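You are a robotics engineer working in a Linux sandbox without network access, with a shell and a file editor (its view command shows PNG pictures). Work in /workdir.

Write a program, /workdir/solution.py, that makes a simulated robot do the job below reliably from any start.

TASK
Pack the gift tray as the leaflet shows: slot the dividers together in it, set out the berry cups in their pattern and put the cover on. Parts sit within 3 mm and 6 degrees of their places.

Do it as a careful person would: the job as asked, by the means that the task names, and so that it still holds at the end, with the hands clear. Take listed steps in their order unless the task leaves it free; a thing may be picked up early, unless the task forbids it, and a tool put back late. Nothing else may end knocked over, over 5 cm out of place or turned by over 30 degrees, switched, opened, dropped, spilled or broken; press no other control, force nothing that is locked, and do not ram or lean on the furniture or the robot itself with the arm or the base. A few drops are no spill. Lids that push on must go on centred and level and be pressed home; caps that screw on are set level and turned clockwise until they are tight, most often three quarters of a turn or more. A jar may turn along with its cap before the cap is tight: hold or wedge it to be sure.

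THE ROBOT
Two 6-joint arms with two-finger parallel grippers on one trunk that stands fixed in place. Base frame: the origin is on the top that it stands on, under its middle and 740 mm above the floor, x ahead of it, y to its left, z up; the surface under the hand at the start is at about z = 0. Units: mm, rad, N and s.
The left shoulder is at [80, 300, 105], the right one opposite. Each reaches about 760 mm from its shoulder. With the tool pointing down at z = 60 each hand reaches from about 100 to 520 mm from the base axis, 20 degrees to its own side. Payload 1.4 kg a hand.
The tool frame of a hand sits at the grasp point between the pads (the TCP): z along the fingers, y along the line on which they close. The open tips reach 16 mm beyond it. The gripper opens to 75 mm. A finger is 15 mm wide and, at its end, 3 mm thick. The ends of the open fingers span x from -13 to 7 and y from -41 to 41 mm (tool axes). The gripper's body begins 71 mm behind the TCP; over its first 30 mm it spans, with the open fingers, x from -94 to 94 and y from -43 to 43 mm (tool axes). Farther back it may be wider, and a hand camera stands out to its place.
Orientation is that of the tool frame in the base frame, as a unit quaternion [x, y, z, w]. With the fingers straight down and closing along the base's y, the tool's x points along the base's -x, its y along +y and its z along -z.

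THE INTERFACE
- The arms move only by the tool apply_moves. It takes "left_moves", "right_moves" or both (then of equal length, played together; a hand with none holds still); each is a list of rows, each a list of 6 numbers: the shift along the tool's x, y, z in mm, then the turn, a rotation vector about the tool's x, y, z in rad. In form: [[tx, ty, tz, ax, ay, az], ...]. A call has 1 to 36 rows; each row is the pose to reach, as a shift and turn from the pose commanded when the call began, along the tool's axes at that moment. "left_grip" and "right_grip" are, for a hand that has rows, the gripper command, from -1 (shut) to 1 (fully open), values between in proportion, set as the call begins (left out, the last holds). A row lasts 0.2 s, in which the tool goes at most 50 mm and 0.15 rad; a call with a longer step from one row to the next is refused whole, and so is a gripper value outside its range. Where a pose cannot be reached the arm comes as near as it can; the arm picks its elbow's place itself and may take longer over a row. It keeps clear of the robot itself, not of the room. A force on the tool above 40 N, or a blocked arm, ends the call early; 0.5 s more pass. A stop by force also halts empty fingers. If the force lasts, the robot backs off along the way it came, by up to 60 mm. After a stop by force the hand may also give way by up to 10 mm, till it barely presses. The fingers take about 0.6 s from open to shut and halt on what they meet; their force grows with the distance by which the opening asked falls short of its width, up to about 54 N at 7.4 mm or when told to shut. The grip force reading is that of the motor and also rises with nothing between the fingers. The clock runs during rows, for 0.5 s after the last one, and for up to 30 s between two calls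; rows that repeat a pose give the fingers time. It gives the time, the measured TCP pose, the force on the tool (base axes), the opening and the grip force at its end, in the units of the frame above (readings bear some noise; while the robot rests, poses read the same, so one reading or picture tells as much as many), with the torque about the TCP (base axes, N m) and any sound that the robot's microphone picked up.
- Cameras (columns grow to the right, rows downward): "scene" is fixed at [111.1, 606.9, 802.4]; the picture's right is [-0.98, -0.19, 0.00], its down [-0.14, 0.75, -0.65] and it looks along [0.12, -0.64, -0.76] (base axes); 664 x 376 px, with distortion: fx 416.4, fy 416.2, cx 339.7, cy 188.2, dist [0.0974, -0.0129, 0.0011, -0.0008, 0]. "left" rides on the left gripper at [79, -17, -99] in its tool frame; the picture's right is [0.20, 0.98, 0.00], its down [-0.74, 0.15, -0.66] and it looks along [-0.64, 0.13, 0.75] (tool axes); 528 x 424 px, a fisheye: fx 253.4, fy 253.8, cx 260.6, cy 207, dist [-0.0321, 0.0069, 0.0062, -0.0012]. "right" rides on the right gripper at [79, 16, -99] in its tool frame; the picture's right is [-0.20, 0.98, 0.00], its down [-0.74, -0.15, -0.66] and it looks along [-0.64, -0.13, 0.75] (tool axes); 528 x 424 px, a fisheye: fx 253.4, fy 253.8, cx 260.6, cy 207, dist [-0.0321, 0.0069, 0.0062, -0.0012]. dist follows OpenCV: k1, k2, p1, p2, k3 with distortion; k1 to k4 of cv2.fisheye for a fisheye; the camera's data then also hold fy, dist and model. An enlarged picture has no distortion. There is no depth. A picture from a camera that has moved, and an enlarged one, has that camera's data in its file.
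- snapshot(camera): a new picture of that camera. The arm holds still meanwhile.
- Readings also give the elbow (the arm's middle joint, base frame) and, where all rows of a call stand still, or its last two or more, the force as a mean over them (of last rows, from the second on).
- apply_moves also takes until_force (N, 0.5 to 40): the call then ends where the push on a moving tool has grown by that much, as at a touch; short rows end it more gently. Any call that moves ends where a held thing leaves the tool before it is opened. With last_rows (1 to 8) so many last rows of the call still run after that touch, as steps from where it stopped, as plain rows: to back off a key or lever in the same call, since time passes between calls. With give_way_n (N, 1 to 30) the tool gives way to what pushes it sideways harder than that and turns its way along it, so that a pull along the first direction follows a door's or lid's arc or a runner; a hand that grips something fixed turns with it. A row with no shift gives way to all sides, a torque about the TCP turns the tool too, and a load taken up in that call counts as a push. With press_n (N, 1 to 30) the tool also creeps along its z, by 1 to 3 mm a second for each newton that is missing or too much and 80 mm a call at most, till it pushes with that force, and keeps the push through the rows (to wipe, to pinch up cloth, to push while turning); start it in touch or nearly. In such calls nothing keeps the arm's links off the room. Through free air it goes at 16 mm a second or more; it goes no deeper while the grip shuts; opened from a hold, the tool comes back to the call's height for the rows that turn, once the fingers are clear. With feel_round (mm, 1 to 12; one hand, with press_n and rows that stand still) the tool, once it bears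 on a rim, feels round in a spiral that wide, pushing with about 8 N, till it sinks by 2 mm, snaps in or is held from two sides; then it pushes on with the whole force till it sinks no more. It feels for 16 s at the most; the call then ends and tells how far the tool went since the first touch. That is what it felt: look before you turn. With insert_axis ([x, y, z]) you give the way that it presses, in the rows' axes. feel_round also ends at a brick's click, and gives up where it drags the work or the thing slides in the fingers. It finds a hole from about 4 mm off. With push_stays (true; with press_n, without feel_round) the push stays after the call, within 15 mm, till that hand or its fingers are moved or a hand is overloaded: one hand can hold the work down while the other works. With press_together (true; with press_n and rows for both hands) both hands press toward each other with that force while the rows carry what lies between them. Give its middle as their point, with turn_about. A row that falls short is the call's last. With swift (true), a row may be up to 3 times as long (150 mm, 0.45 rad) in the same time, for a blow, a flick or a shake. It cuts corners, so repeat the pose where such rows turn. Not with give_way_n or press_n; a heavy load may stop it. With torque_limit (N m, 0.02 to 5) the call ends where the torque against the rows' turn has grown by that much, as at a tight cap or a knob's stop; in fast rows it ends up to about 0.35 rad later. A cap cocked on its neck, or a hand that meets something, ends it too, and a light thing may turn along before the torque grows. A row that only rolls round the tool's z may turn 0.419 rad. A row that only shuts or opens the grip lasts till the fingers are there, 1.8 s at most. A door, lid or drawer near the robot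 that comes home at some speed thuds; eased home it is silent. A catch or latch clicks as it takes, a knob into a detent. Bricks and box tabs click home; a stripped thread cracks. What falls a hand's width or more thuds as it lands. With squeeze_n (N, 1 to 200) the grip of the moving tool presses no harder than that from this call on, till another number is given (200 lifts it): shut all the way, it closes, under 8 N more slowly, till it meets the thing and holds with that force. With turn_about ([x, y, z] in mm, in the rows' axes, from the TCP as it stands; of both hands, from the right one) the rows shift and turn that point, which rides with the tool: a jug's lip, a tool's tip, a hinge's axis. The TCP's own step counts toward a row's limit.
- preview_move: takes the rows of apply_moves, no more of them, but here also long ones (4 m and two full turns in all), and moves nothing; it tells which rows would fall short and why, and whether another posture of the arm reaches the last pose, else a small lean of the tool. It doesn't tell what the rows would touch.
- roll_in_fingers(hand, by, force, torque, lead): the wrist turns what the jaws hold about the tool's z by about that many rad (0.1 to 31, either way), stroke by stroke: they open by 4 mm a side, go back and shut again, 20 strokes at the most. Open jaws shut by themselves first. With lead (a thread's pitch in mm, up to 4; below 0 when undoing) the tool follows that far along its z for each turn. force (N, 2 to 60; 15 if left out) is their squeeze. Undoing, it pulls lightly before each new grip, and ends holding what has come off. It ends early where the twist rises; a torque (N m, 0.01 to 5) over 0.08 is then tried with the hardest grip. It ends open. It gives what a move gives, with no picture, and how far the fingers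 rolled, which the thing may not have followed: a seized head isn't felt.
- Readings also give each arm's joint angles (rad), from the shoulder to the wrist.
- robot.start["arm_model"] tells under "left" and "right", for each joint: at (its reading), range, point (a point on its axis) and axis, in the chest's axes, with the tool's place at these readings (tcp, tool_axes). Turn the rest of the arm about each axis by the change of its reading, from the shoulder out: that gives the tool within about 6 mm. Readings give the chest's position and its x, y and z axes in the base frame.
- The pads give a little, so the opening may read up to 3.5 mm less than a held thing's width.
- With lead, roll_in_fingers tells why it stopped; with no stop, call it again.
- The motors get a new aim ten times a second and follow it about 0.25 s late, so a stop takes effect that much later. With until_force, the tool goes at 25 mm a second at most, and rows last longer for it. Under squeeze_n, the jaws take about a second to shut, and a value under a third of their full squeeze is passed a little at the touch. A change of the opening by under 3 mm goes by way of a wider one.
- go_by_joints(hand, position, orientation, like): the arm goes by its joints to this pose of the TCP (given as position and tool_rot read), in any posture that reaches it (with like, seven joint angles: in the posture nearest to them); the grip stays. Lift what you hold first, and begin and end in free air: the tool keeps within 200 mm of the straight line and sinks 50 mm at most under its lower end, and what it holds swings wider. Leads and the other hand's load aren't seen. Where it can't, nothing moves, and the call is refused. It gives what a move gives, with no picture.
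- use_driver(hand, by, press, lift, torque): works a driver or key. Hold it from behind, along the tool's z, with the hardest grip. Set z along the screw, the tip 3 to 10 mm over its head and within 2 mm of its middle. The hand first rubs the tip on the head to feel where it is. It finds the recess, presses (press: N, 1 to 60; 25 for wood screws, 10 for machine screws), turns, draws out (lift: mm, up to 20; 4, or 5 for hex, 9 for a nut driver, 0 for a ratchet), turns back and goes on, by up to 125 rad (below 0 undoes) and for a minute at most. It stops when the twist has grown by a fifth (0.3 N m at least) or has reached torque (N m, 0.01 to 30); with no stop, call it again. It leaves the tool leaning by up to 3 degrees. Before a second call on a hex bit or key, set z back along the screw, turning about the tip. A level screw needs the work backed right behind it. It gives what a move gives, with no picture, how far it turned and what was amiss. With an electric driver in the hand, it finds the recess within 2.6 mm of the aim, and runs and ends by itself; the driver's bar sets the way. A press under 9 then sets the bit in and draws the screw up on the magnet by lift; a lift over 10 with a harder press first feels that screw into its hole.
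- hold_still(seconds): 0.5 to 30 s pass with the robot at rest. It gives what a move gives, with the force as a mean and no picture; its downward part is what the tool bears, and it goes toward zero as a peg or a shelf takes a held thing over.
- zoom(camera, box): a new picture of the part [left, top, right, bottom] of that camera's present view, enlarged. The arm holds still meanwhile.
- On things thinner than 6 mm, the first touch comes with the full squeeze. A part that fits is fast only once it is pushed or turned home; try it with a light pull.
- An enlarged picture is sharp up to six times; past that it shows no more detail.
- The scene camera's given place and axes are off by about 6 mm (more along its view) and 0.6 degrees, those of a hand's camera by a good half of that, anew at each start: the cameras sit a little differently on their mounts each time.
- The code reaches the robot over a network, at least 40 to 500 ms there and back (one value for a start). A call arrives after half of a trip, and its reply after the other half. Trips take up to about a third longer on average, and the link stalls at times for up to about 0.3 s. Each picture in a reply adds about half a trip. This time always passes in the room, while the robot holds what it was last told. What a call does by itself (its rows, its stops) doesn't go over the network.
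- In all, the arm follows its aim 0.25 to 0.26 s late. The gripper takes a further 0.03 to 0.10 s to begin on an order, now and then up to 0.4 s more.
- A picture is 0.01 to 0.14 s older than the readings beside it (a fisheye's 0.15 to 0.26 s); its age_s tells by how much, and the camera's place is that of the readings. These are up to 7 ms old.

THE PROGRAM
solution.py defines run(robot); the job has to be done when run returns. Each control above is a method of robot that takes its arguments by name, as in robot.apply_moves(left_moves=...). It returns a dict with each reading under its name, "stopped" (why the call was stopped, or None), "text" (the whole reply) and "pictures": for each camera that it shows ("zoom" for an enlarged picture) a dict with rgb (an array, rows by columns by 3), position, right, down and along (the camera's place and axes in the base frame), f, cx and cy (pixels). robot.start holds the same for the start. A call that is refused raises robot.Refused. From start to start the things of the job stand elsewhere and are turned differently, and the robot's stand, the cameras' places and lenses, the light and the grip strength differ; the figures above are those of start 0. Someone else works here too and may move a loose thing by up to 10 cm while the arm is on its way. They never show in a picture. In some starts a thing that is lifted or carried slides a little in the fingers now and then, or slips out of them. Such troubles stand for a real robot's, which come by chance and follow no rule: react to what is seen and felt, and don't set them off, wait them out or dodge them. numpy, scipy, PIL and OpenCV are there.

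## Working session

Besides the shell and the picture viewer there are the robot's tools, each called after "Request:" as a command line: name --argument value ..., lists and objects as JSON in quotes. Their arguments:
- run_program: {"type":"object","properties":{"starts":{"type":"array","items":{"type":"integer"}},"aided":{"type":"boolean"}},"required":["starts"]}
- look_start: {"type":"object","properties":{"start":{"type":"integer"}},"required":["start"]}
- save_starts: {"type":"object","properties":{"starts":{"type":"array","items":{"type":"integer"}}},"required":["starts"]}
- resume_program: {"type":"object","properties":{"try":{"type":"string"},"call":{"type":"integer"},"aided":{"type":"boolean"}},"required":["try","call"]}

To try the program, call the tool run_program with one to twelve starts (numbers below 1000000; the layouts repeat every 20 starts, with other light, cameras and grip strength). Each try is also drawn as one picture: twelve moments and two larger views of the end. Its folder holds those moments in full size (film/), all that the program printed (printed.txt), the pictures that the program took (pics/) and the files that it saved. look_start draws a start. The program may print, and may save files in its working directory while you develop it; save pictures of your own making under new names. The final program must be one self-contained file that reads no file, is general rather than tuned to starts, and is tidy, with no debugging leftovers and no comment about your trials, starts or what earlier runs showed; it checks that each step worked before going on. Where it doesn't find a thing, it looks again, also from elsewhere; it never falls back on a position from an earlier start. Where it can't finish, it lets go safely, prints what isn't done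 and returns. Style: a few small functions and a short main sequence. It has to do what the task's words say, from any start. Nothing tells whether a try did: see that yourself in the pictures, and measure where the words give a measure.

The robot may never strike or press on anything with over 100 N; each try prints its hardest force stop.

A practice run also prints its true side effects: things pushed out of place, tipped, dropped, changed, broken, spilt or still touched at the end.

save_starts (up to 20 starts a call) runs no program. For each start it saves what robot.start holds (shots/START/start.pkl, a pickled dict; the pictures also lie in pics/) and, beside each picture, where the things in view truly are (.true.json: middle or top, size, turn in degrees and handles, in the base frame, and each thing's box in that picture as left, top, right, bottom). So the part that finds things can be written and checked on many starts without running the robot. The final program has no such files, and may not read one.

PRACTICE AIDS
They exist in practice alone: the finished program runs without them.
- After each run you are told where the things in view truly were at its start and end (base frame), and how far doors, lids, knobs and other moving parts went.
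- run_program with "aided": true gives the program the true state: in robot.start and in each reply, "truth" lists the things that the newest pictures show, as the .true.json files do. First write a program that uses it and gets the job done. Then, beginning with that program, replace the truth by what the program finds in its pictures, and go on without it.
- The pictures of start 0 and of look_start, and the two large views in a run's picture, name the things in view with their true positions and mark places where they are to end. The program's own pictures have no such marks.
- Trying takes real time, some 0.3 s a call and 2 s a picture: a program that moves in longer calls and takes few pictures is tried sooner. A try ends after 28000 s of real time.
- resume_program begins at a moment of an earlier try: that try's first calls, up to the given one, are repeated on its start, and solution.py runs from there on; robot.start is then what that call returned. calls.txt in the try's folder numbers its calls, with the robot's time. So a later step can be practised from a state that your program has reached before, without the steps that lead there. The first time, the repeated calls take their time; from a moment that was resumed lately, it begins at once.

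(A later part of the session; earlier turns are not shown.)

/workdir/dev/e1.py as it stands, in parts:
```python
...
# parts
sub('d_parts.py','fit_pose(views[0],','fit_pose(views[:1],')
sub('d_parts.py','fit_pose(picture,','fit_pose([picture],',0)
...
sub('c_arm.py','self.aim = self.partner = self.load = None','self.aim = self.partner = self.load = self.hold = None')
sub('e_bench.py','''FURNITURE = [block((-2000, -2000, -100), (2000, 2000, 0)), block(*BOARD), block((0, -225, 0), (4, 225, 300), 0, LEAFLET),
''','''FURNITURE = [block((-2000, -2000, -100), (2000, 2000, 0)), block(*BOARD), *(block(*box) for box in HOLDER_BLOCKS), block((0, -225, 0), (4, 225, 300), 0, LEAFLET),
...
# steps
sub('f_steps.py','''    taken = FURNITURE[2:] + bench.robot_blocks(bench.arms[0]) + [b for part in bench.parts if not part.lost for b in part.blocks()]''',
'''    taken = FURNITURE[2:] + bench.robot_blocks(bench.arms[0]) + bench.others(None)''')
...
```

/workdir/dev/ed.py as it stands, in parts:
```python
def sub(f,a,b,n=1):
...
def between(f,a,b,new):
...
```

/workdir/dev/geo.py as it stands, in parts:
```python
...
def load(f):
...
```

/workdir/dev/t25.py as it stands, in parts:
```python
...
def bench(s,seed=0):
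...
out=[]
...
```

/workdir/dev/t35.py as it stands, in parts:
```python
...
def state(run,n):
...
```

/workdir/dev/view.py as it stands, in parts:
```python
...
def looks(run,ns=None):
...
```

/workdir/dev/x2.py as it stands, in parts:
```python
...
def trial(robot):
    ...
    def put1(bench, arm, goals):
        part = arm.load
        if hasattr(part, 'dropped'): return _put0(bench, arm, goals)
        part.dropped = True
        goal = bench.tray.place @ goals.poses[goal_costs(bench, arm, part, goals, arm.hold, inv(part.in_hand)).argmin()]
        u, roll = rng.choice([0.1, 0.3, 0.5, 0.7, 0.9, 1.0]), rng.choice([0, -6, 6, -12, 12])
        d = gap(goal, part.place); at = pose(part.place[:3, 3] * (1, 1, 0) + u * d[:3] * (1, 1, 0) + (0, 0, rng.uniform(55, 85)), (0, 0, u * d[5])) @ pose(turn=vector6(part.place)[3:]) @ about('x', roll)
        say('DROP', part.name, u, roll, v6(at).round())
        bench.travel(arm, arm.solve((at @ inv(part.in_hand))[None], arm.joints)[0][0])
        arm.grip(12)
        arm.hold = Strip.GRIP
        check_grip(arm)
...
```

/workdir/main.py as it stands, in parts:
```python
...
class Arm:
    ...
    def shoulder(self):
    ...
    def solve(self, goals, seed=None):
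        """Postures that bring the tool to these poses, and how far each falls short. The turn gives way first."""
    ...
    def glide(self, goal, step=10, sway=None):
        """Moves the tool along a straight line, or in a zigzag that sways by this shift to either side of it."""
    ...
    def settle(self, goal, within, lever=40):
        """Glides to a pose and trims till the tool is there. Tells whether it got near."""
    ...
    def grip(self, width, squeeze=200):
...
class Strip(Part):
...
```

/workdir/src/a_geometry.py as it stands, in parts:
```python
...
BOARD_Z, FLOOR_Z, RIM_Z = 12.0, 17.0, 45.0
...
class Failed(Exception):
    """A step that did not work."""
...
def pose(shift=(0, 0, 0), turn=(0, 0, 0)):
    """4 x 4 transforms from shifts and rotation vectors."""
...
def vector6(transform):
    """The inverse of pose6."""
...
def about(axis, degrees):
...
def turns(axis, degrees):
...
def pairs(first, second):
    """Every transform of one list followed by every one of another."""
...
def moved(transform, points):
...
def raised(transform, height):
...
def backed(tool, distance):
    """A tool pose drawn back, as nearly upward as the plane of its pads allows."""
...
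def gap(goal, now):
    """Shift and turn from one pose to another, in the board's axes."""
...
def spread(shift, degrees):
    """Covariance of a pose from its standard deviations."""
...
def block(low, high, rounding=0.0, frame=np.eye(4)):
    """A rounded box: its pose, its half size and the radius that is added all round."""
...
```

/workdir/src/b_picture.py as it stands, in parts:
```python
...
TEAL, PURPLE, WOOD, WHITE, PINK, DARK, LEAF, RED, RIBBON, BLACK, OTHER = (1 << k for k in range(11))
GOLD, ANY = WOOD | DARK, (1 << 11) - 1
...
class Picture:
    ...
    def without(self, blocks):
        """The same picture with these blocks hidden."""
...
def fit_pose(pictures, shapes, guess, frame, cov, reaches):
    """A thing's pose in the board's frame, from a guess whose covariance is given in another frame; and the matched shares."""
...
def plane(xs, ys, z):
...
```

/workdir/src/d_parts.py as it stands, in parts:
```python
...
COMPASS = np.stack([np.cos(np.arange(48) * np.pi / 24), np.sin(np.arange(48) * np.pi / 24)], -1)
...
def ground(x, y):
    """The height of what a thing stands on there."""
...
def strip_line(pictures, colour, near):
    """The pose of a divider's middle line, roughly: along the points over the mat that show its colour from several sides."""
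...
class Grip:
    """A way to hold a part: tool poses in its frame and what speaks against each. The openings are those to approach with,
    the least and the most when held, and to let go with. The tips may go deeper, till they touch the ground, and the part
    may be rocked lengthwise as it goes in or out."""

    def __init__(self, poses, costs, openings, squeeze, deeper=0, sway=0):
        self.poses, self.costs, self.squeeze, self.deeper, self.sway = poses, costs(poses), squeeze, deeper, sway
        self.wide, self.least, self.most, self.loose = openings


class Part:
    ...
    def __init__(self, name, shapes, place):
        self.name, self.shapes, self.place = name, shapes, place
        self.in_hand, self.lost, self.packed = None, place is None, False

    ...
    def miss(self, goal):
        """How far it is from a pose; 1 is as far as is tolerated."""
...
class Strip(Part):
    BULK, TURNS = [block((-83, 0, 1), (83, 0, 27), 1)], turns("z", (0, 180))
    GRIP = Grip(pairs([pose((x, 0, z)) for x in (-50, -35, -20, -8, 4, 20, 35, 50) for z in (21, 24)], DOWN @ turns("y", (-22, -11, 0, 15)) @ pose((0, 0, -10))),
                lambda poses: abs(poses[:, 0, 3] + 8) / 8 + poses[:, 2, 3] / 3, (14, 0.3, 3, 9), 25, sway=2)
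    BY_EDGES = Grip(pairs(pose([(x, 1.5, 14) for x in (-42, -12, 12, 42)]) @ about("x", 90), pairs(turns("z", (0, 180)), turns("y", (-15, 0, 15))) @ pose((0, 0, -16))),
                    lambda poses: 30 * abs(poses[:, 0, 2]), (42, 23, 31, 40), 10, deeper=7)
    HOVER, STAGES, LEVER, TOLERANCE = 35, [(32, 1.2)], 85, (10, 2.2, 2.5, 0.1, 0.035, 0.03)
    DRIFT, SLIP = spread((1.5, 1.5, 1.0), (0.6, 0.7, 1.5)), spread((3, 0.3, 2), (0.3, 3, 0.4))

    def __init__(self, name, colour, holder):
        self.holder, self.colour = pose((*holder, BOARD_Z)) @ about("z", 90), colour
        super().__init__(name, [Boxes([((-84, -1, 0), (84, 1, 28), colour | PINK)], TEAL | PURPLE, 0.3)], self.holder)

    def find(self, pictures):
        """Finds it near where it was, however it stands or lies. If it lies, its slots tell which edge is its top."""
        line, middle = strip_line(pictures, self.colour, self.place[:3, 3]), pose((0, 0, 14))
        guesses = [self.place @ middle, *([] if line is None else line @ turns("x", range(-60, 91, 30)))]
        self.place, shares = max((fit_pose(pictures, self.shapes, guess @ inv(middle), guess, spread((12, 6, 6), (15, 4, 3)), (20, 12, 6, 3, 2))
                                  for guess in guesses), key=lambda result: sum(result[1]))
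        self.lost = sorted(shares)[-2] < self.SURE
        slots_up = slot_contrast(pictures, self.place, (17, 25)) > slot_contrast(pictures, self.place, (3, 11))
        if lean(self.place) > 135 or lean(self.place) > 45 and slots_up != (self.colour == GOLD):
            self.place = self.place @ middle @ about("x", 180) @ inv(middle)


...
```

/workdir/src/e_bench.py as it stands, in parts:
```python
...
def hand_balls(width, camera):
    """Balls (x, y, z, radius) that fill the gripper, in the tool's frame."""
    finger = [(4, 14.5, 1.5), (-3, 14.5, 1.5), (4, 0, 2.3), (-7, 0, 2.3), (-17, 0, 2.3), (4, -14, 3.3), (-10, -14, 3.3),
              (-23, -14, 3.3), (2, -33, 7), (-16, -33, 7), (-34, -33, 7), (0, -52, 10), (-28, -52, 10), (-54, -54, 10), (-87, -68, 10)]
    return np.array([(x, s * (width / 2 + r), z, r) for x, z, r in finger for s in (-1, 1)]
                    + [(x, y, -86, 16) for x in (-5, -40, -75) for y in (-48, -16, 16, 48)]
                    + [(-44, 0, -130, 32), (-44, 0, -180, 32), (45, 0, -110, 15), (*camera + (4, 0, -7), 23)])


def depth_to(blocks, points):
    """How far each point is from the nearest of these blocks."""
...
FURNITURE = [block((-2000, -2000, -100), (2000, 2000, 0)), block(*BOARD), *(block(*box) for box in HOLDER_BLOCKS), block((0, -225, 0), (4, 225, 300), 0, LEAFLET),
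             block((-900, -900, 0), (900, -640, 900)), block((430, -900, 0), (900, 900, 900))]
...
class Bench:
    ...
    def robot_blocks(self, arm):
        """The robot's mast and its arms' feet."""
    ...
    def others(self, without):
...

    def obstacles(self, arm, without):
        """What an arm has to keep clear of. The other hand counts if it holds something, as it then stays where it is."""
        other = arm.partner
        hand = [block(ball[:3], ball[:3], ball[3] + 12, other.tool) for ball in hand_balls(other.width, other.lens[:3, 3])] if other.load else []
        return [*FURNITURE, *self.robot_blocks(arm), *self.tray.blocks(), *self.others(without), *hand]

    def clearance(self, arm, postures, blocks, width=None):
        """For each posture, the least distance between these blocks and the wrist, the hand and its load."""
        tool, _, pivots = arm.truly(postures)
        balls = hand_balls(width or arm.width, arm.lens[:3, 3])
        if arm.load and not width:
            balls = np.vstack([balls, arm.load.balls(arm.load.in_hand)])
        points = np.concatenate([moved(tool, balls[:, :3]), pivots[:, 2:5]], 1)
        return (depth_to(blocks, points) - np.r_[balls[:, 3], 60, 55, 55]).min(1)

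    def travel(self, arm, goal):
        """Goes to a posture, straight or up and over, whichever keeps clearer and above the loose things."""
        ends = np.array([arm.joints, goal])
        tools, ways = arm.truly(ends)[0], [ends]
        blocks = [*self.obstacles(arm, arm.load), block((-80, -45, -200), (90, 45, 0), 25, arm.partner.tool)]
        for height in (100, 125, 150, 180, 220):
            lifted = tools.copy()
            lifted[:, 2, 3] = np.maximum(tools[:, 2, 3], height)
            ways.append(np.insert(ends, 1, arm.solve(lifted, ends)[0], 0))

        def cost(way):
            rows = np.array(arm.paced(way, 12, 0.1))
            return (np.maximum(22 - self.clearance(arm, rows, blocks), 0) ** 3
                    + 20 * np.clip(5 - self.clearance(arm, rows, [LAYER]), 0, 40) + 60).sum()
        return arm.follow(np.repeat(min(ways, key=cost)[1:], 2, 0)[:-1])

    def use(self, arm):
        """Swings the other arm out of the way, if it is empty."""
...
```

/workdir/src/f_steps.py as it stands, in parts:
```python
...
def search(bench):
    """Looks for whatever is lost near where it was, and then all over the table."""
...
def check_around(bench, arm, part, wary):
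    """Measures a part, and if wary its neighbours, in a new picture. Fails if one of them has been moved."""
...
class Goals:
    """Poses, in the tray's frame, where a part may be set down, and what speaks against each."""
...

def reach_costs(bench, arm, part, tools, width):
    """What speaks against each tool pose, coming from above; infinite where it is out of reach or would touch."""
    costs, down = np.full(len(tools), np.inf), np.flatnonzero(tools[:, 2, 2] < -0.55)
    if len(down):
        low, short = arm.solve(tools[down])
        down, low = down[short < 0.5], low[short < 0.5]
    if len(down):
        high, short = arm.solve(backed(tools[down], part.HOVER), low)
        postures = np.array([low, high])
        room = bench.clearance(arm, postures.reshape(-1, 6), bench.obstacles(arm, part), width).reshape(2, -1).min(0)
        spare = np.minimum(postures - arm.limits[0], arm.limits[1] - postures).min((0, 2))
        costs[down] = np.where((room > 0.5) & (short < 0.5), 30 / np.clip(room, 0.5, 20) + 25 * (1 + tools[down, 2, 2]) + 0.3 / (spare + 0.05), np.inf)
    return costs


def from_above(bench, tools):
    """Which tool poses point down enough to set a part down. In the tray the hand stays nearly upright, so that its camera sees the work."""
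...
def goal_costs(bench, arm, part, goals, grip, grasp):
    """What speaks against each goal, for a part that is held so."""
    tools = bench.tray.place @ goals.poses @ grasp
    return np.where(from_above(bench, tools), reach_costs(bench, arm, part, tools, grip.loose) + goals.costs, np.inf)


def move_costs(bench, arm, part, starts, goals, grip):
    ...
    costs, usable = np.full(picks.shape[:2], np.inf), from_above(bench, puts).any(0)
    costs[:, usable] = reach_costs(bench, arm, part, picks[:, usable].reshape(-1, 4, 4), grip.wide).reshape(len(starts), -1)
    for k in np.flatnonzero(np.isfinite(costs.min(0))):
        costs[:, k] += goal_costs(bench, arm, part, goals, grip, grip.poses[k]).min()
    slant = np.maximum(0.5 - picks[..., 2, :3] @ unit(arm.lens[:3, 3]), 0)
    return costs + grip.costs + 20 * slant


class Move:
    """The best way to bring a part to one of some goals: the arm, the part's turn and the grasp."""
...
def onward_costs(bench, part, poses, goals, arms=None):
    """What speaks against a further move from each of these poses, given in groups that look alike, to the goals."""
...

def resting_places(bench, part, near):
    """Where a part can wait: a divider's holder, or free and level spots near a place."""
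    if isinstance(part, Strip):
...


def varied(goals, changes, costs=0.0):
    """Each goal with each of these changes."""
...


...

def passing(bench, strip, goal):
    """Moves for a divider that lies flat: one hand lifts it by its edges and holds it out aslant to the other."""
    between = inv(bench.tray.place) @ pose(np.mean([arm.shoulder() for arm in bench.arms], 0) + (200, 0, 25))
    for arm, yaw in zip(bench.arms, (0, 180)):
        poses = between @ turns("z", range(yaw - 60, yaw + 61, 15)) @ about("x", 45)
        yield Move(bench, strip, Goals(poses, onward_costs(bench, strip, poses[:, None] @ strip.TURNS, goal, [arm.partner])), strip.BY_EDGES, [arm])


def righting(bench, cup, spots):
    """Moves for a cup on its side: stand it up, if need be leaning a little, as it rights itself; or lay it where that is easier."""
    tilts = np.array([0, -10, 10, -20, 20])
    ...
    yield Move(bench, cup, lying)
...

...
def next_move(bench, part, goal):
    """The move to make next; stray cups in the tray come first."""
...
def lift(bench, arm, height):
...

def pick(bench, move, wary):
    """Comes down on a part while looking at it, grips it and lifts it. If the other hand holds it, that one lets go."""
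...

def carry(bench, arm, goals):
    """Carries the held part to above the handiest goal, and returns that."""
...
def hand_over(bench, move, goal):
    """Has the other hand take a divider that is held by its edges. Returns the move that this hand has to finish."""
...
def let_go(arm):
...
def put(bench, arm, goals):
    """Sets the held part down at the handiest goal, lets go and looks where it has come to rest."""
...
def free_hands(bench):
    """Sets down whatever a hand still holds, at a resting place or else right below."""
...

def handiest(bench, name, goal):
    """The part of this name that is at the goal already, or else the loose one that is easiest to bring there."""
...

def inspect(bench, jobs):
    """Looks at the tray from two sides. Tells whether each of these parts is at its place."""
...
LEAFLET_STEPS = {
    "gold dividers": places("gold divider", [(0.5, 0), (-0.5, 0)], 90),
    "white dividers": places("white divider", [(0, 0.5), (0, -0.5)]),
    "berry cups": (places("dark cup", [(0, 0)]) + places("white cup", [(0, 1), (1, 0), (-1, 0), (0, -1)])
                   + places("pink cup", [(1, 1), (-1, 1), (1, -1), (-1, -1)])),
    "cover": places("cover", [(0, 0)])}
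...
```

View /workdir/m.png

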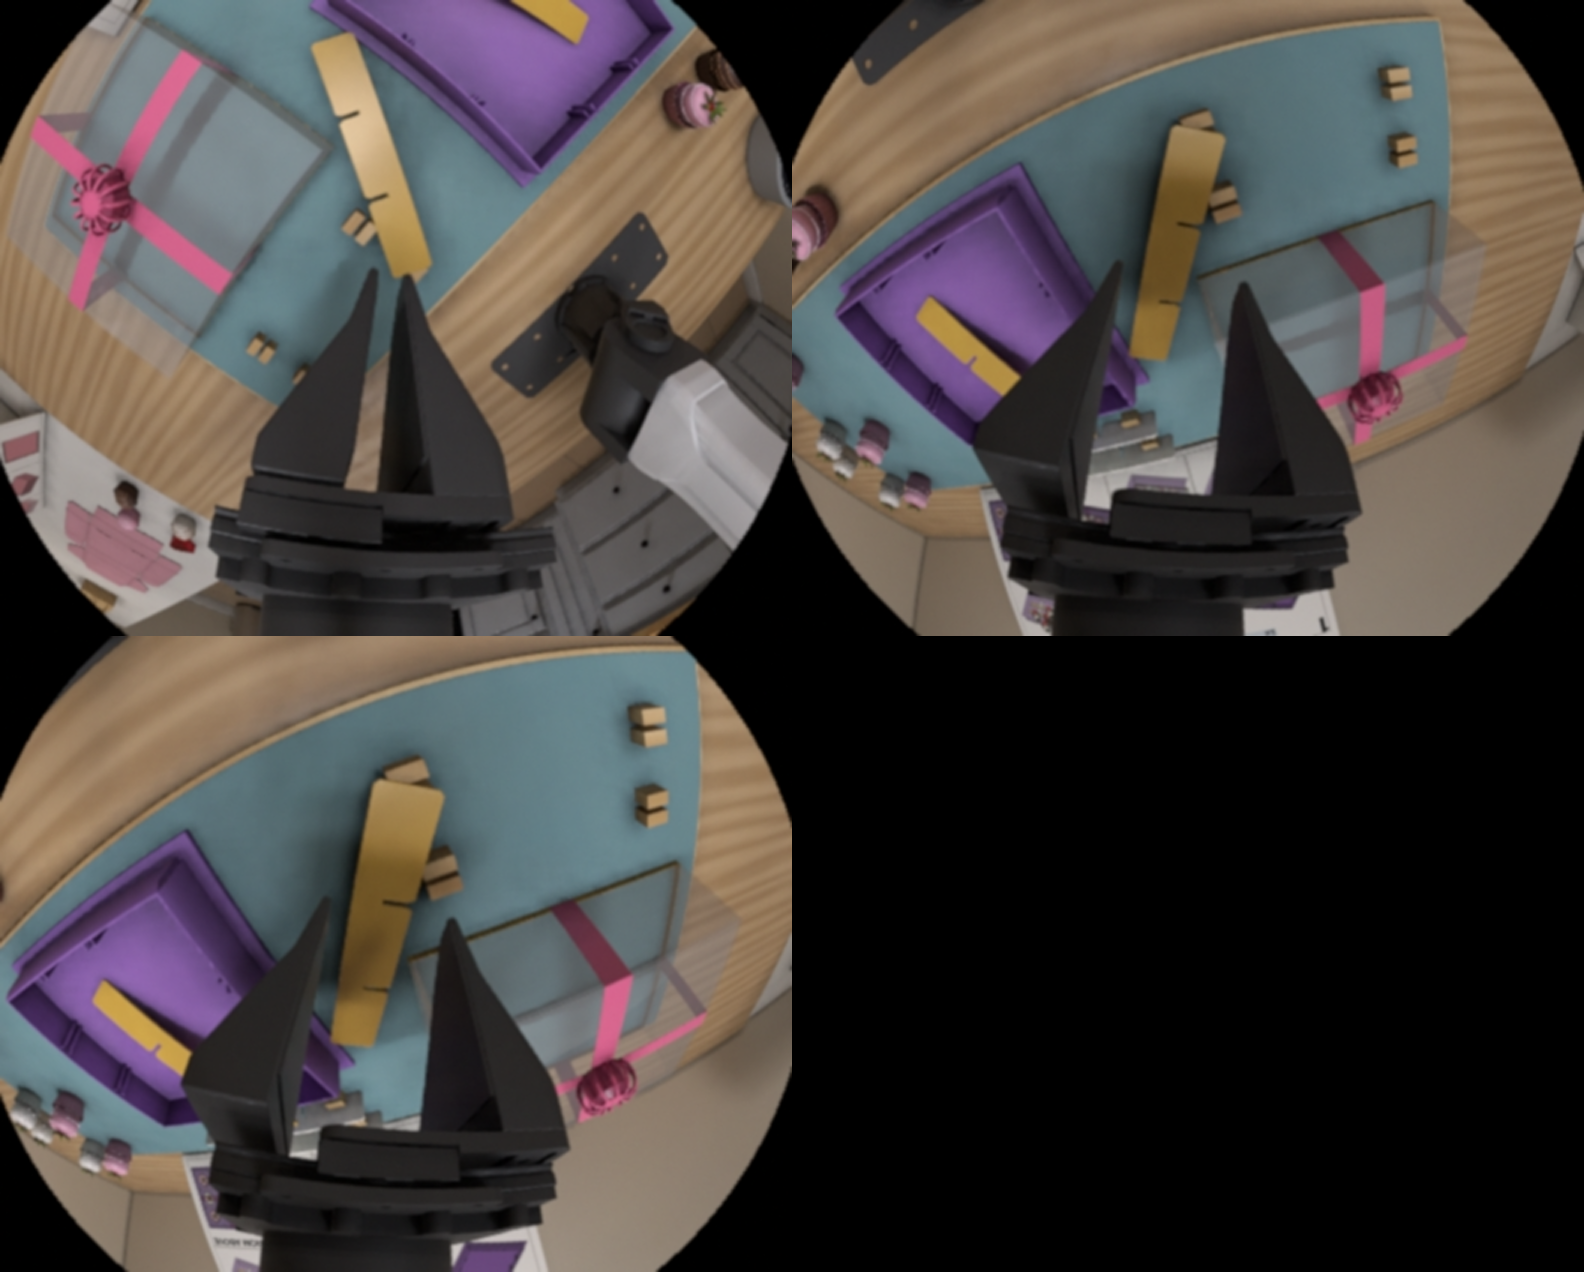

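```bash
cd /workdir/dev; cat > t36.py <<'E'
# tight vs loose fit on logged finds
from view import *
import glob
for run in sorted(glob.glob('/workdir/runs/020_*')):
    L=pickle.load(open(run+'/log.pkl','rb'))['log'];F=[e for e in L if e['kind']=='find'];seen=set()
    F=[e for k,e in enumerate(F) if k<4 or 'start26' in run]
    P={p.n:p for p in looks(run,{n for e in F for n in e['ns']})}
    for e in F:
        s=Strip(e['name'],GOLD if 'gold' in e['name'] else WHITE,(0,0));ps=[P[n].without(e['others']) for n in e['ns']]
        a,sa=fit_pose(ps,s.shapes,e['before'],e['before'],s.DRIFT,(10,6,3,2))
        b,sb=fit_pose(ps,s.shapes,e['place'],e['place'],s.DRIFT*1e-4,(2,))
        print(run[-7:],e['n'],'tight',np.array(sa),(vector6(a)*[1,1,1,57,57,57]).round(1),'loose',np.array(sb),(vector6(b)*[1,1,1,57,57,57]).round(1))
E
OMP_NUM_THREADS=1 python t36.py; python vw.py 020_start26 214 218 227 237 246 248
```

```text
start21 51 tight [0. 0. 0.] [  33.8    0.3  136.6   24.  -117.3 -125.6] loose [0.97 0.95 0.95] [26.3 16.5 34.8 86.1  7.  24.9]
start21 73 tight [0.42 0.06 0.  ] [-14.9 141.5  52.6 -18.1  21.7 145.2] loose [0.94 0.95 0.94] [-11.7 137.3  21.5  30.5 102.  116.6]
start21 94 tight [0.43 0.   0.  ] [-12.9 136.3  56.9  29.5 102.6 116.9] loose [0.96 0.95 0.97] [-11.4 138.9  19.5  30.7 101.3 119.2]
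start21 115 tight [0.   0.62 0.  ] [-15.1 132.2  52.2  31.2 102.2 119. ] loose [0.94 0.94 0.94] [-12.2 138.3  19.9  30.4  99.8 120.3]
start22 48 tight [0.   0.08 0.05] [ 21.8  25.7  80.4  -9.7   7.2 -71.2] loose [0.98 0.99 0.97] [26.9 24.9 32.7 63.8 71.5 92.7]
start22 67 tight [0.45 0.   0.  ] [ 16.8  25.6  63.6   5.2  -4.4 -70.3] loose [0.98 0.96 0.96] [ 15.7  25.9  35.6 -53.6 -89.3  72.1]
start22 91 tight [0.   0.45 0.  ] [-23.6 -95.9  68.4  41.3  19.9 -18.7] loose [0.85 0.88 0.87] [ -32.3  -97.9   17.8   -9.  -128.6  114.8]
start22 119 tight [0. 0. 0.] [-19.9 -81.5  84.3  44.7  -6.  -14.2] loose [0.95 0.87 0.88] [ -32.4 -103.    24.1  -12.6 -132.2  108. ]
start24 50 tight [0.   0.   0.07] [  9.2  75.4  66.9  12.6  -2.8 -36.9] loose [0.97 0.99 0.98] [   9.7   68.    40.7  -27.3 -120.5   87.3]
start24 69 tight [0.15 0.08 0.1 ] [-41.6 177.8  61.9   0.3   0.8  89.6] loose [0.95 0.96 0.98] [-41.5 176.3  24.6  68.   68.2  75.9]
start24 95 tight [0.   0.03 0.02] [ -28.3 -183.7   84.8   44.8   11.3   30.8] loose [0.96 0.98 0.96] [ -23.8 -188.2   13.8   88.9   16.4   16.5]
start24 120 tight [0.   0.   0.06] [ -23.8 -184.1   82.9   44.4   12.    30.3] loose [0.97 0.99 0.97] [ -23.6 -185.5   13.4   87.    19.6   20.3]
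start26 49 tight [0.63 0.   0.  ] [-21.6 127.   67.9   0.4  -0.2   0.3] loose [0.67 1.   0.97] [-21.2 127.1  13.4   0.1  -0.7   0.2]
start26 88 tight [0.72 0.01 0.11] [-29.4 228.3  59.3  -3.8   5.5 -89.1] loose [0.99 0.97 0.55] [-29.7 228.4  23.6  -4.8   4.9  90.3]
start26 131 tight [0.   0.26 0.42] [ 69.8  13.   64.7  -5.6   2.4 -45.4] loose [0.97 0.97 0.92] [ 72.4  15.8  46.3  40.4  97.5 102.2]
start26 158 tight [0.46 0.46 0.02] [172.    2.   75.   -3.7   2.3 -78.4] loose [0.8  0.81 0.74] [168.5   2.   25.2  60.3  74.7  78.2]
start26 182 tight [0.   0.   0.07] [-30.5 -78.2  81.8  44.5  11.4  26.8] loose [0.97 0.96 0.95] [-19.9 -99.5  41.1 105.1  27.3  39.8]
start26 243 tight [0.64 0.5  0.98] [ 2.6 28.9 18.3 -0.1 -0.1  0.1] loose [0.89 0.49 0.96] [ 4.1 29.9 20.2  2.8 -0.7 -0.1]
start26 254 tight [0.94 0.45 0.73] [ 4.8 30.3 21.1  3.9 -0.7  0. ] loose [0.93 0.45 0.92] [ 4.1 30.5 22.2  5.  -0.4  0. ]
start26 265 tight [0.98 0.47 0.94] [ 3.2 30.4 21.8  4.6 -0.7 -0.1] loose [0.98 0.48 0.97] [ 3.  29.5 19.8  1.9 -0.7 -0. ]
start26 276 tight [0.94 0.44 0.97] [ 1.3 29.9 19.9  2.5 -0.6  0.1] loose [0.98 0.47 0.92] [ 3.7 30.3 21.6  4.1 -0.7 -0. ]
start26 285 tight [0.98 0.48 0.96] [ 3.5 30.3 21.   4.  -0.7 -0. ] loose [0.99 0.48 0.97] [ 3.3 29.7 18.9  1.9 -0.4  0.1]
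start26 312 tight [0.   0.01 0.05] [-29.5 -83.9  84.3  44.5  11.7  28.1] loose [0.97 0.95 0.94] [ -16.8 -104.7   39.2  107.1   22.2   32.5]
start27 49 tight [0.68 0.   0.  ] [ 24.1  26.6  78.    2.5  -0.2 -71. ] loose [0.96 0.61 0.95] [ 22.2  25.1  35.    6.3 -12.  106.6]
start27 94 tight [0.39 0.07 0.08] [-32.3  24.9  61.7  -9.1   8.6 -68. ] loose [0.95 0.94 0.96] [-34.2  22.2  33.6  63.6  75.   93.6]
start27 119 tight [0.22 0.   0.  ] [ -23.6 -182.8   79.2   43.1   17.4   42.2] loose [0.98 0.96 0.99] [ -26.3 -181.1   13.1   84.2   34.5   35. ]
start27 143 tight [0.   0.   0.01] [ -26.9 -179.7   83.8   44.7    6.4   14.1] loose [0.89 0.96 0.97] [ -26.6 -181.4   12.9   42.     5.1   13.8]
start31 49 tight [0.67 0.   0.  ] [-26.7 126.1  75.9  -0.6   0.6  -0.5] loose [0.92 0.81 0.88] [-26.6 124.9  16.4   0.7  -0.5  -0.6]
start31 92 tight [0.04 0.05 0.04] [-31.6 177.3  75.6  11.5   4.5  35.3] loose [0.96 0.99 0.95] [-65.8 208.7  25.4  72.4  61.1  50.7]
start31 117 tight [0.01 0.01 0.01] [ -29.5 -178.3   83.2   45.3    6.6   14.2] loose [0.97 0.96 0.97] [ -30.8 -183.9   13.5   82.2   40.6   41. ]
start31 140 tight [0. 0. 0.] [ -31.4 -179.4   87.    42.9   17.6   42.1] loose [0.98 0.93 0.97] [  -8.6 -203.8   12.1    8.9    4.1   51. ]
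```

View /workdir/m.png

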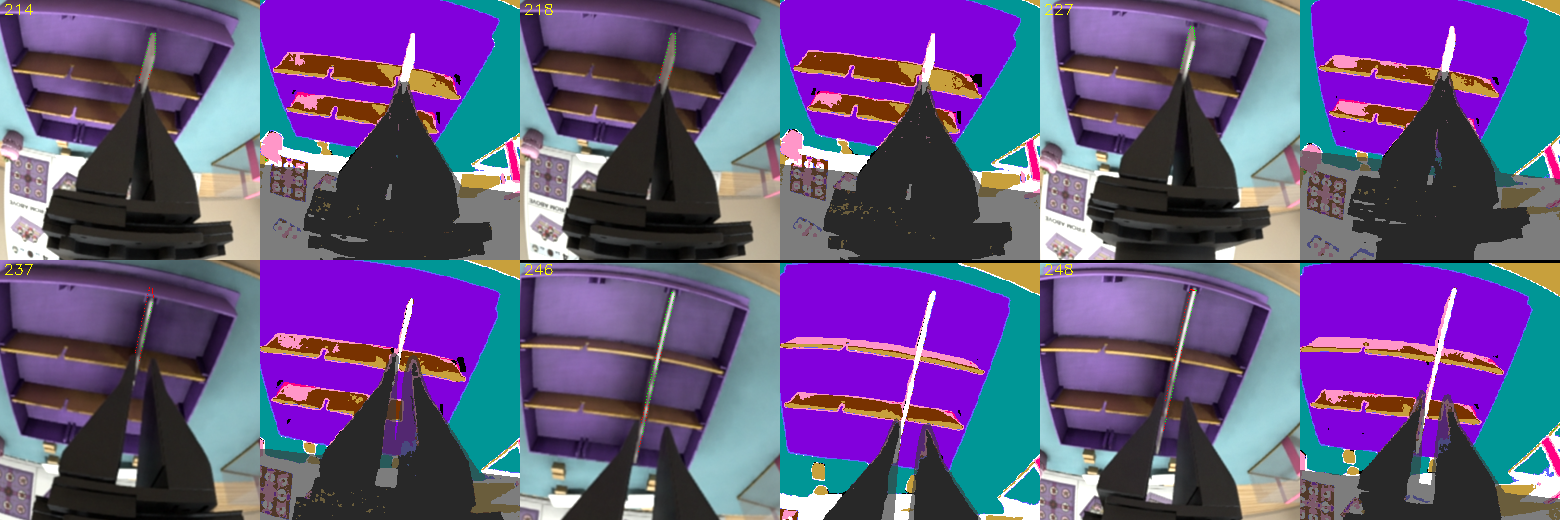

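```bash
cd /workdir/dev; python - <<'E'
from ed import *
# hand model by opening
sub('e_bench.py','''                    + [(x, y, -86, 16) for x in (-5, -40, -75) for y in (-48, -16, 16, 48)]''','''                    + [(x, y, -86, 16) for x in (-5, -40, -75) for y in np.linspace(-1, 1, 4) * max(30, 11 + width / 2)]''')
between('e_bench.py','    def obstacles(self','    def clearance(','''    def obstacles(self, arm, without, give=0):
        """What an arm has to keep clear of, with the ground lowered by give."""
        blocks = [*FURNITURE, *self.robot_blocks(arm), *self.tray.blocks(), *self.others(without)]
        return [(raised(frame, -give * (frame[2, 3] + half[2] <= FLOOR_Z + 1)), half, rounding) for frame, half, rounding in blocks]

    def other_hand(self, arm):
        """Blocks for the other hand if it holds something, as it then stays where it is."""
        other = arm.partner
        return [block(ball[:3], ball[:3], ball[3] + 10, other.tool) for ball in hand_balls(other.width, other.lens[:3, 3]) if other.load]

''')
sub('e_bench.py','''blocks = [*self.obstacles(arm, arm.load), block((-80, -45, -200), (90, 45, 0), 25, arm.partner.tool)]''','''blocks = [*self.obstacles(arm, arm.load), *(self.other_hand(arm) or [block((-80, -45, -200), (90, 45, 0), 25, arm.partner.tool)])]''')
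sub('f_steps.py','def reach_costs(bench, arm, part, tools, width):','def reach_costs(bench, arm, part, tools, width, blocks):')
sub('f_steps.py','postures.reshape(-1, 6), bench.obstacles(arm, part), width)','postures.reshape(-1, 6), blocks, width)')
sub('f_steps.py','''    return np.where(from_above(bench, tools), reach_costs(bench, arm, part, tools, grip.loose) + goals.costs, np.inf)''','''    return np.where(from_above(bench, tools), reach_costs(bench, arm, part, tools, grip.loose, bench.obstacles(arm, part)) + goals.costs, np.inf)''')
sub('f_steps.py','''    costs[:, usable] = reach_costs(bench, arm, part, picks[:, usable].reshape(-1, 4, 4), grip.wide).reshape(len(starts), -1)
''','''    blocks = bench.obstacles(arm, part, grip.give) + bench.other_hand(arm)
    costs[:, usable] = reach_costs(bench, arm, part, picks[:, usable].reshape(-1, 4, 4), grip.wide, blocks).reshape(len(starts), -1)
''')
sub('f_steps.py','''    return costs + grip.costs + 20 * slant''','''    tried = sum(norm(gap(picks, tool) * np.repeat([1, 40], 3), axis=-1) < 14 for tool in part.failed_grips)
    return costs + grip.costs + 20 * slant + 25 * tried''')
sub('d_parts.py','''        self.in_hand, self.lost, self.packed = None, place is None, False''','''        self.in_hand, self.lost, self.packed, self.failed_grips = None, place is None, False, []''')
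sub('d_parts.py','''The tips may go deeper, till they touch the ground, and the part
    may be rocked lengthwise as it goes in or out."""

    def __init__(self, poses, costs, openings, squeeze, deeper=0, sway=0):
        self.poses, self.costs, self.squeeze, self.deeper, self.sway = poses, costs(poses), squeeze, deeper, sway''','''The ground may stop the tips short by give, and the part
    may be rocked lengthwise as it goes in or out."""

    def __init__(self, poses, costs, openings, squeeze, give=0, sway=0):
        self.poses, self.costs, self.squeeze, self.give, self.sway = poses, costs(poses), squeeze, give, sway''')
sub('d_parts.py','''    BY_EDGES = Grip(pairs(pose([(x, 1.5, 14) for x in (-42, -12, 12, 42)]) @ about("x", 90), pairs(turns("z", (0, 180)), turns("y", (-15, 0, 15))) @ pose((0, 0, -16))),
                    lambda poses: 30 * abs(poses[:, 0, 2]), (42, 23, 31, 40), 10, deeper=7)''','''    BY_EDGES = Grip(pairs(pose([(x, -5, 14) for x in (-64, -46, -12, 12, 46, 64)]) @ about("x", 90), pairs(turns("z", (0, 180)), turns("y", (-15, 0, 15))) @ pose((0, 0, -16))),
                    lambda poses: 30 * abs(poses[:, 0, 2]) + abs(abs(poses[:, 0, 3]) - 52) / 3, (40, 23, 31, 40), 10, give=7)''')
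between('d_parts.py','        line, middle = strip_line(','        slots_up = ','''        line, middle = strip_line(pictures, self.colour, self.place[:3, 3]), pose((0, 0, 14))
        guesses = [self.place @ middle, *([] if line is None else line @ turns("x", range(-60, 91, 30)))]
        self.place, shares = fit_pose(pictures, self.shapes, self.place, self.place, self.DRIFT, (10, 6, 3, 2))
        if sorted(shares)[-2] < 0.58:
            self.place, shares = max((fit_pose(pictures, self.shapes, guess @ inv(middle), guess, spread((12, 6, 6), (15, 4, 3)), (20, 12, 6, 3, 2))
                                      for guess in guesses), key=lambda result: sum(result[1]))
        self.lost = sorted(shares)[-2] < self.SURE
''')
between('f_steps.py','def resting_places(','def varied(','''def room_at(bench, part, poses):
    """How far the part would be from all other things, in each of these poses."""
    balls = part.balls(np.eye(4))
    return (depth_to(bench.obstacles(bench.arms[0], part)[2:], moved(poses, balls[:, :3])) - balls[:, 3]).min(1)


def resting_places(bench, part, near):
    """Where a part can wait: a divider's holder, or free and level spots near a place."""
    if isinstance(part, Strip):
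        return Goals(inv(bench.tray.place) @ part.holder[None])
    spots, balls = plane(range(-165, 300, 45), range(-540, 541, 45), 0).reshape(-1, 3), part.balls(np.eye(4))
    spots[:, 2] = ground(spots[:, 0], spots[:, 1])
    points, room = spots[:, None] + balls[:, :3], room_at(bench, part, pose(spots))
    level = np.all([ground(points[..., 0] + x, points[..., 1] + y) == spots[:, 2:] for x, y in COMPASS[6::12] * (balls[0, 3] * 2 + 5)], (0, 2))
    reach = np.min([abs(norm(spots - arm.shoulder(), axis=1) - 300) for arm in bench.arms], 0)
    costs = 300 / np.clip(room, 1, 60) + (reach + norm(spots - near, axis=1)) / 50
    return Goals(inv(bench.tray.place) @ pose(spots), np.where(level & (room > 12), costs, np.inf), 14)


''')
between('f_steps.py','def passing(','def righting(','''def passing(bench, strip, goal):
    """Moves for a divider that lies flat: one hand lifts it by its edges and holds it out aslant to the other."""
    spots = pose(np.mean([arm.shoulder() for arm in bench.arms], 0) * (1, 1, 0) + list(itertools.product((170, 230), (-70, 0, 70), (70, 100))))
    for arm, yaw in zip(bench.arms, (0, 180)):
        poses = pairs(spots, turns("z", range(yaw - 40, yaw + 41, 20)) @ about("x", 45))
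        poses = inv(bench.tray.place) @ poses[room_at(bench, strip, poses) > 15]
        yield Move(bench, strip, Goals(poses, onward_costs(bench, strip, poses[:, None] @ strip.TURNS, goal, [arm.partner]), 20), strip.BY_EDGES, [arm])


''')
between('f_steps.py','def pick(','def carry(','''def approach(bench, move, wary):
    """Brings the open hand down on a part while looking at it."""
    arm, part, grasp, give = move.arm, move.part, move.grasp, move.grip.give
    above = backed(part.place @ grasp, max(125 - (part.place @ grasp)[2, 3], 45))
    bench.travel(arm, arm.solve(above[None])[0][0])
    for height, within in ((32, 4), (17, 1.5)):
        check_around(bench, arm, part, wary)
        if bench.clearance(arm, arm.solve((part.place @ grasp)[None])[0], bench.obstacles(arm, part, give)) < -1.5:
            raise Failed(f"something is in the way of the {part.name}")
        arm.settle(backed(part.place @ grasp, height + give), within)
    if not arm.settle(backed(part.place @ grasp, give), 1.2, part.LEVER):
        part.failed_grips.append(arm.tool)
        arm.glide(backed(arm.tool, 50))
        raise Failed(f"the hand does not get to the {part.name}")
    if give:
        arm.glide(backed(arm.tool, -give))


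def pick(bench, move, wary):
    """Grips a part and lifts it. If the other hand holds it, that one lets go."""
    arm, part = move.arm, move.part
    if np.isinf(move.cost):
        raise Failed(f"no hand can reach the {part.name}")
    part.place = part.place @ move.turn
    bench.use(arm)
    arm.grip(move.grip.wide)
    approach(bench, move, wary)
    arm.grip(0, move.grip.squeeze)
    if not move.grip.least < arm.width < move.grip.most:
        part.failed_grips.append(arm.tool)
        part.lost = not arm.partner.load
        arm.grip(move.grip.wide)
        arm.glide(backed(arm.tool, 50))
        raise Failed(f"the fingers have missed the {part.name}")
    if arm.partner.load:
        let_go(arm.partner)
    arm.load, arm.hold, part.in_hand = part, move.grip, inv(move.grasp)
    part.in_hand[[0, 2], 3] = (inv(arm.tool) @ part.place)[[0, 2], 3]
    bench.use(arm)
    lift(bench, arm, part.HOVER)


''')
between('f_steps.py','def handiest(','def inspect(','''def handiest(bench, name, goal, begun):
    """The part of this name that is at the goal already, or else the one begun with, or the loose one that is easiest to bring there."""
    parts = [part for part in bench.parts if part.name == name]
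    there = [part for part in parts if norm((bench.tray.place @ goal - part.place)[:3, 3]) < 20]
    loose = (part for part in parts if not part.packed)
    return there[0] if there else begun or min(loose, key=lambda part: Move(bench, part, Goals(goal @ part.TURNS)).cost)


def fit_in(bench, name, goal):
    """Brings a part of this name to a place in the tray."""
    part, wary = None, True
    for _ in range(12):
        search(bench)
        part = handiest(bench, name, goal, part)
        part.packed = part.miss(bench.tray.place @ goal) < 1
        if part.packed:
            return
        goals = Goals(goal @ part.TURNS)
        move = next_move(bench, part, goals)
        try:
            pick(bench, move, wary)
            if move.grip is Strip.BY_EDGES:
                move = hand_over(bench, move, goals)
            put(bench, move.arm, move.goals)
        except Failed:
            wary = False
            free_hands(bench)
    raise Failed(f"the {name} is not in its place")


''')
sub('dev/x2.py',"if hasattr(part, 'dropped'): return","if hasattr(part, 'dropped') or not isinstance(part, Strip): return")
E
python mk.py dev x2.py; OMP_NUM_THREADS=1 python t25.py 0 8 12
cat > t37.py <<'E'
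from view import *
import t25, t35, time
for run,n in (('020_start24',85),('020_start26',197),('020_start26',173),('020_start22',81),('020_start27',110)):
    b,a,s=t35.state(run,n);g=Goals(LEAFLET_STEPS['gold dividers' if 'gold' in s.name else 'white dividers'][0][1]@s.TURNS)
    m=Move(b,s,g,arms=[a.partner]);print(run,m.cost,m.grasp[:3,3])
    a.load=s.in_hand=None;s.place=pose((-30,130,13))@about('z',30)@about('x',90)
    t0=time.time()
    for m in passing(b,s,g): print('  ',m.arm.side,m.cost,len(m.goals.poses),m.grasp[:3,3],time.time()-t0)
E
OMP_NUM_THREADS=1 python t37.py
```

```text
 0 14 gdL0 gdL0 wdR-11 wdR-22 dcR0 wcR-10 wcR-10 wcR0 wcR-10 pcL0 pcR0 pcR0 pcR0 ccL-15 13s
 8 19 gdL0 gdL0 wdL0 wdL0 dcL-10 wcL0 wcR-20 wcR-18>10(-93,-235,lean 100) wcL40>50(-30,-180,lean 10) wcL0 wcR-30>50(15,-225,lean 20) wcR-10 pcL-10 pcR-20 pcR-10 *pcR31>10(-40,-161,lean 100)!32 pcR40>50(-30,-180,lean 10) pcL0 ccL-15 26s
12 16 gdL0 gdL0 wdL0 wdL-11 dcL0 wcR-20 wcR-20 wcR0 wcR-15>0(-29,-203,lean 100) wcR40>50(-30,-180,lean 10) wcR-10 pcL0 pcL0 pcR-10 pcR0 ccL-15 19s
020_start24 27.5819822659087 [-11.75   0.    30.27]
   left 91.10703226370458 20 [ 7.86 10.45 14.  ] 2.821096897125244
   right inf 20 [-59.86  10.45  14.  ] 5.462695598602295
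020_start26 29.200767549498384 [-51.91   0.    30.82]
   left 62.509637712859444 20 [46. 11. 14.] 3.1332364082336426
   right inf 20 [-59.86  10.45  14.  ] 6.302910327911377
020_start26 30.444921078630756 [35.  0. 31.]
   left 62.55417208155817 20 [46. 11. 14.] 3.265737533569336
   right inf 20 [-59.86  10.45  14.  ] 6.5137739181518555
020_start22 25.404401202514617 [16.25  0.   30.27]
   left 60.26474987806483 20 [46. 11. 14.] 3.241577625274658
   right inf 20 [-59.86  10.45  14.  ] 6.400576829910278
020_start27 33.30404023136918 [-53.75   0.    30.27]
   left 65.57383555902395 20 [46. 11. 14.] 2.628702163696289
   right inf 20 [-59.86  10.45  14.  ] 5.05306077003479
```

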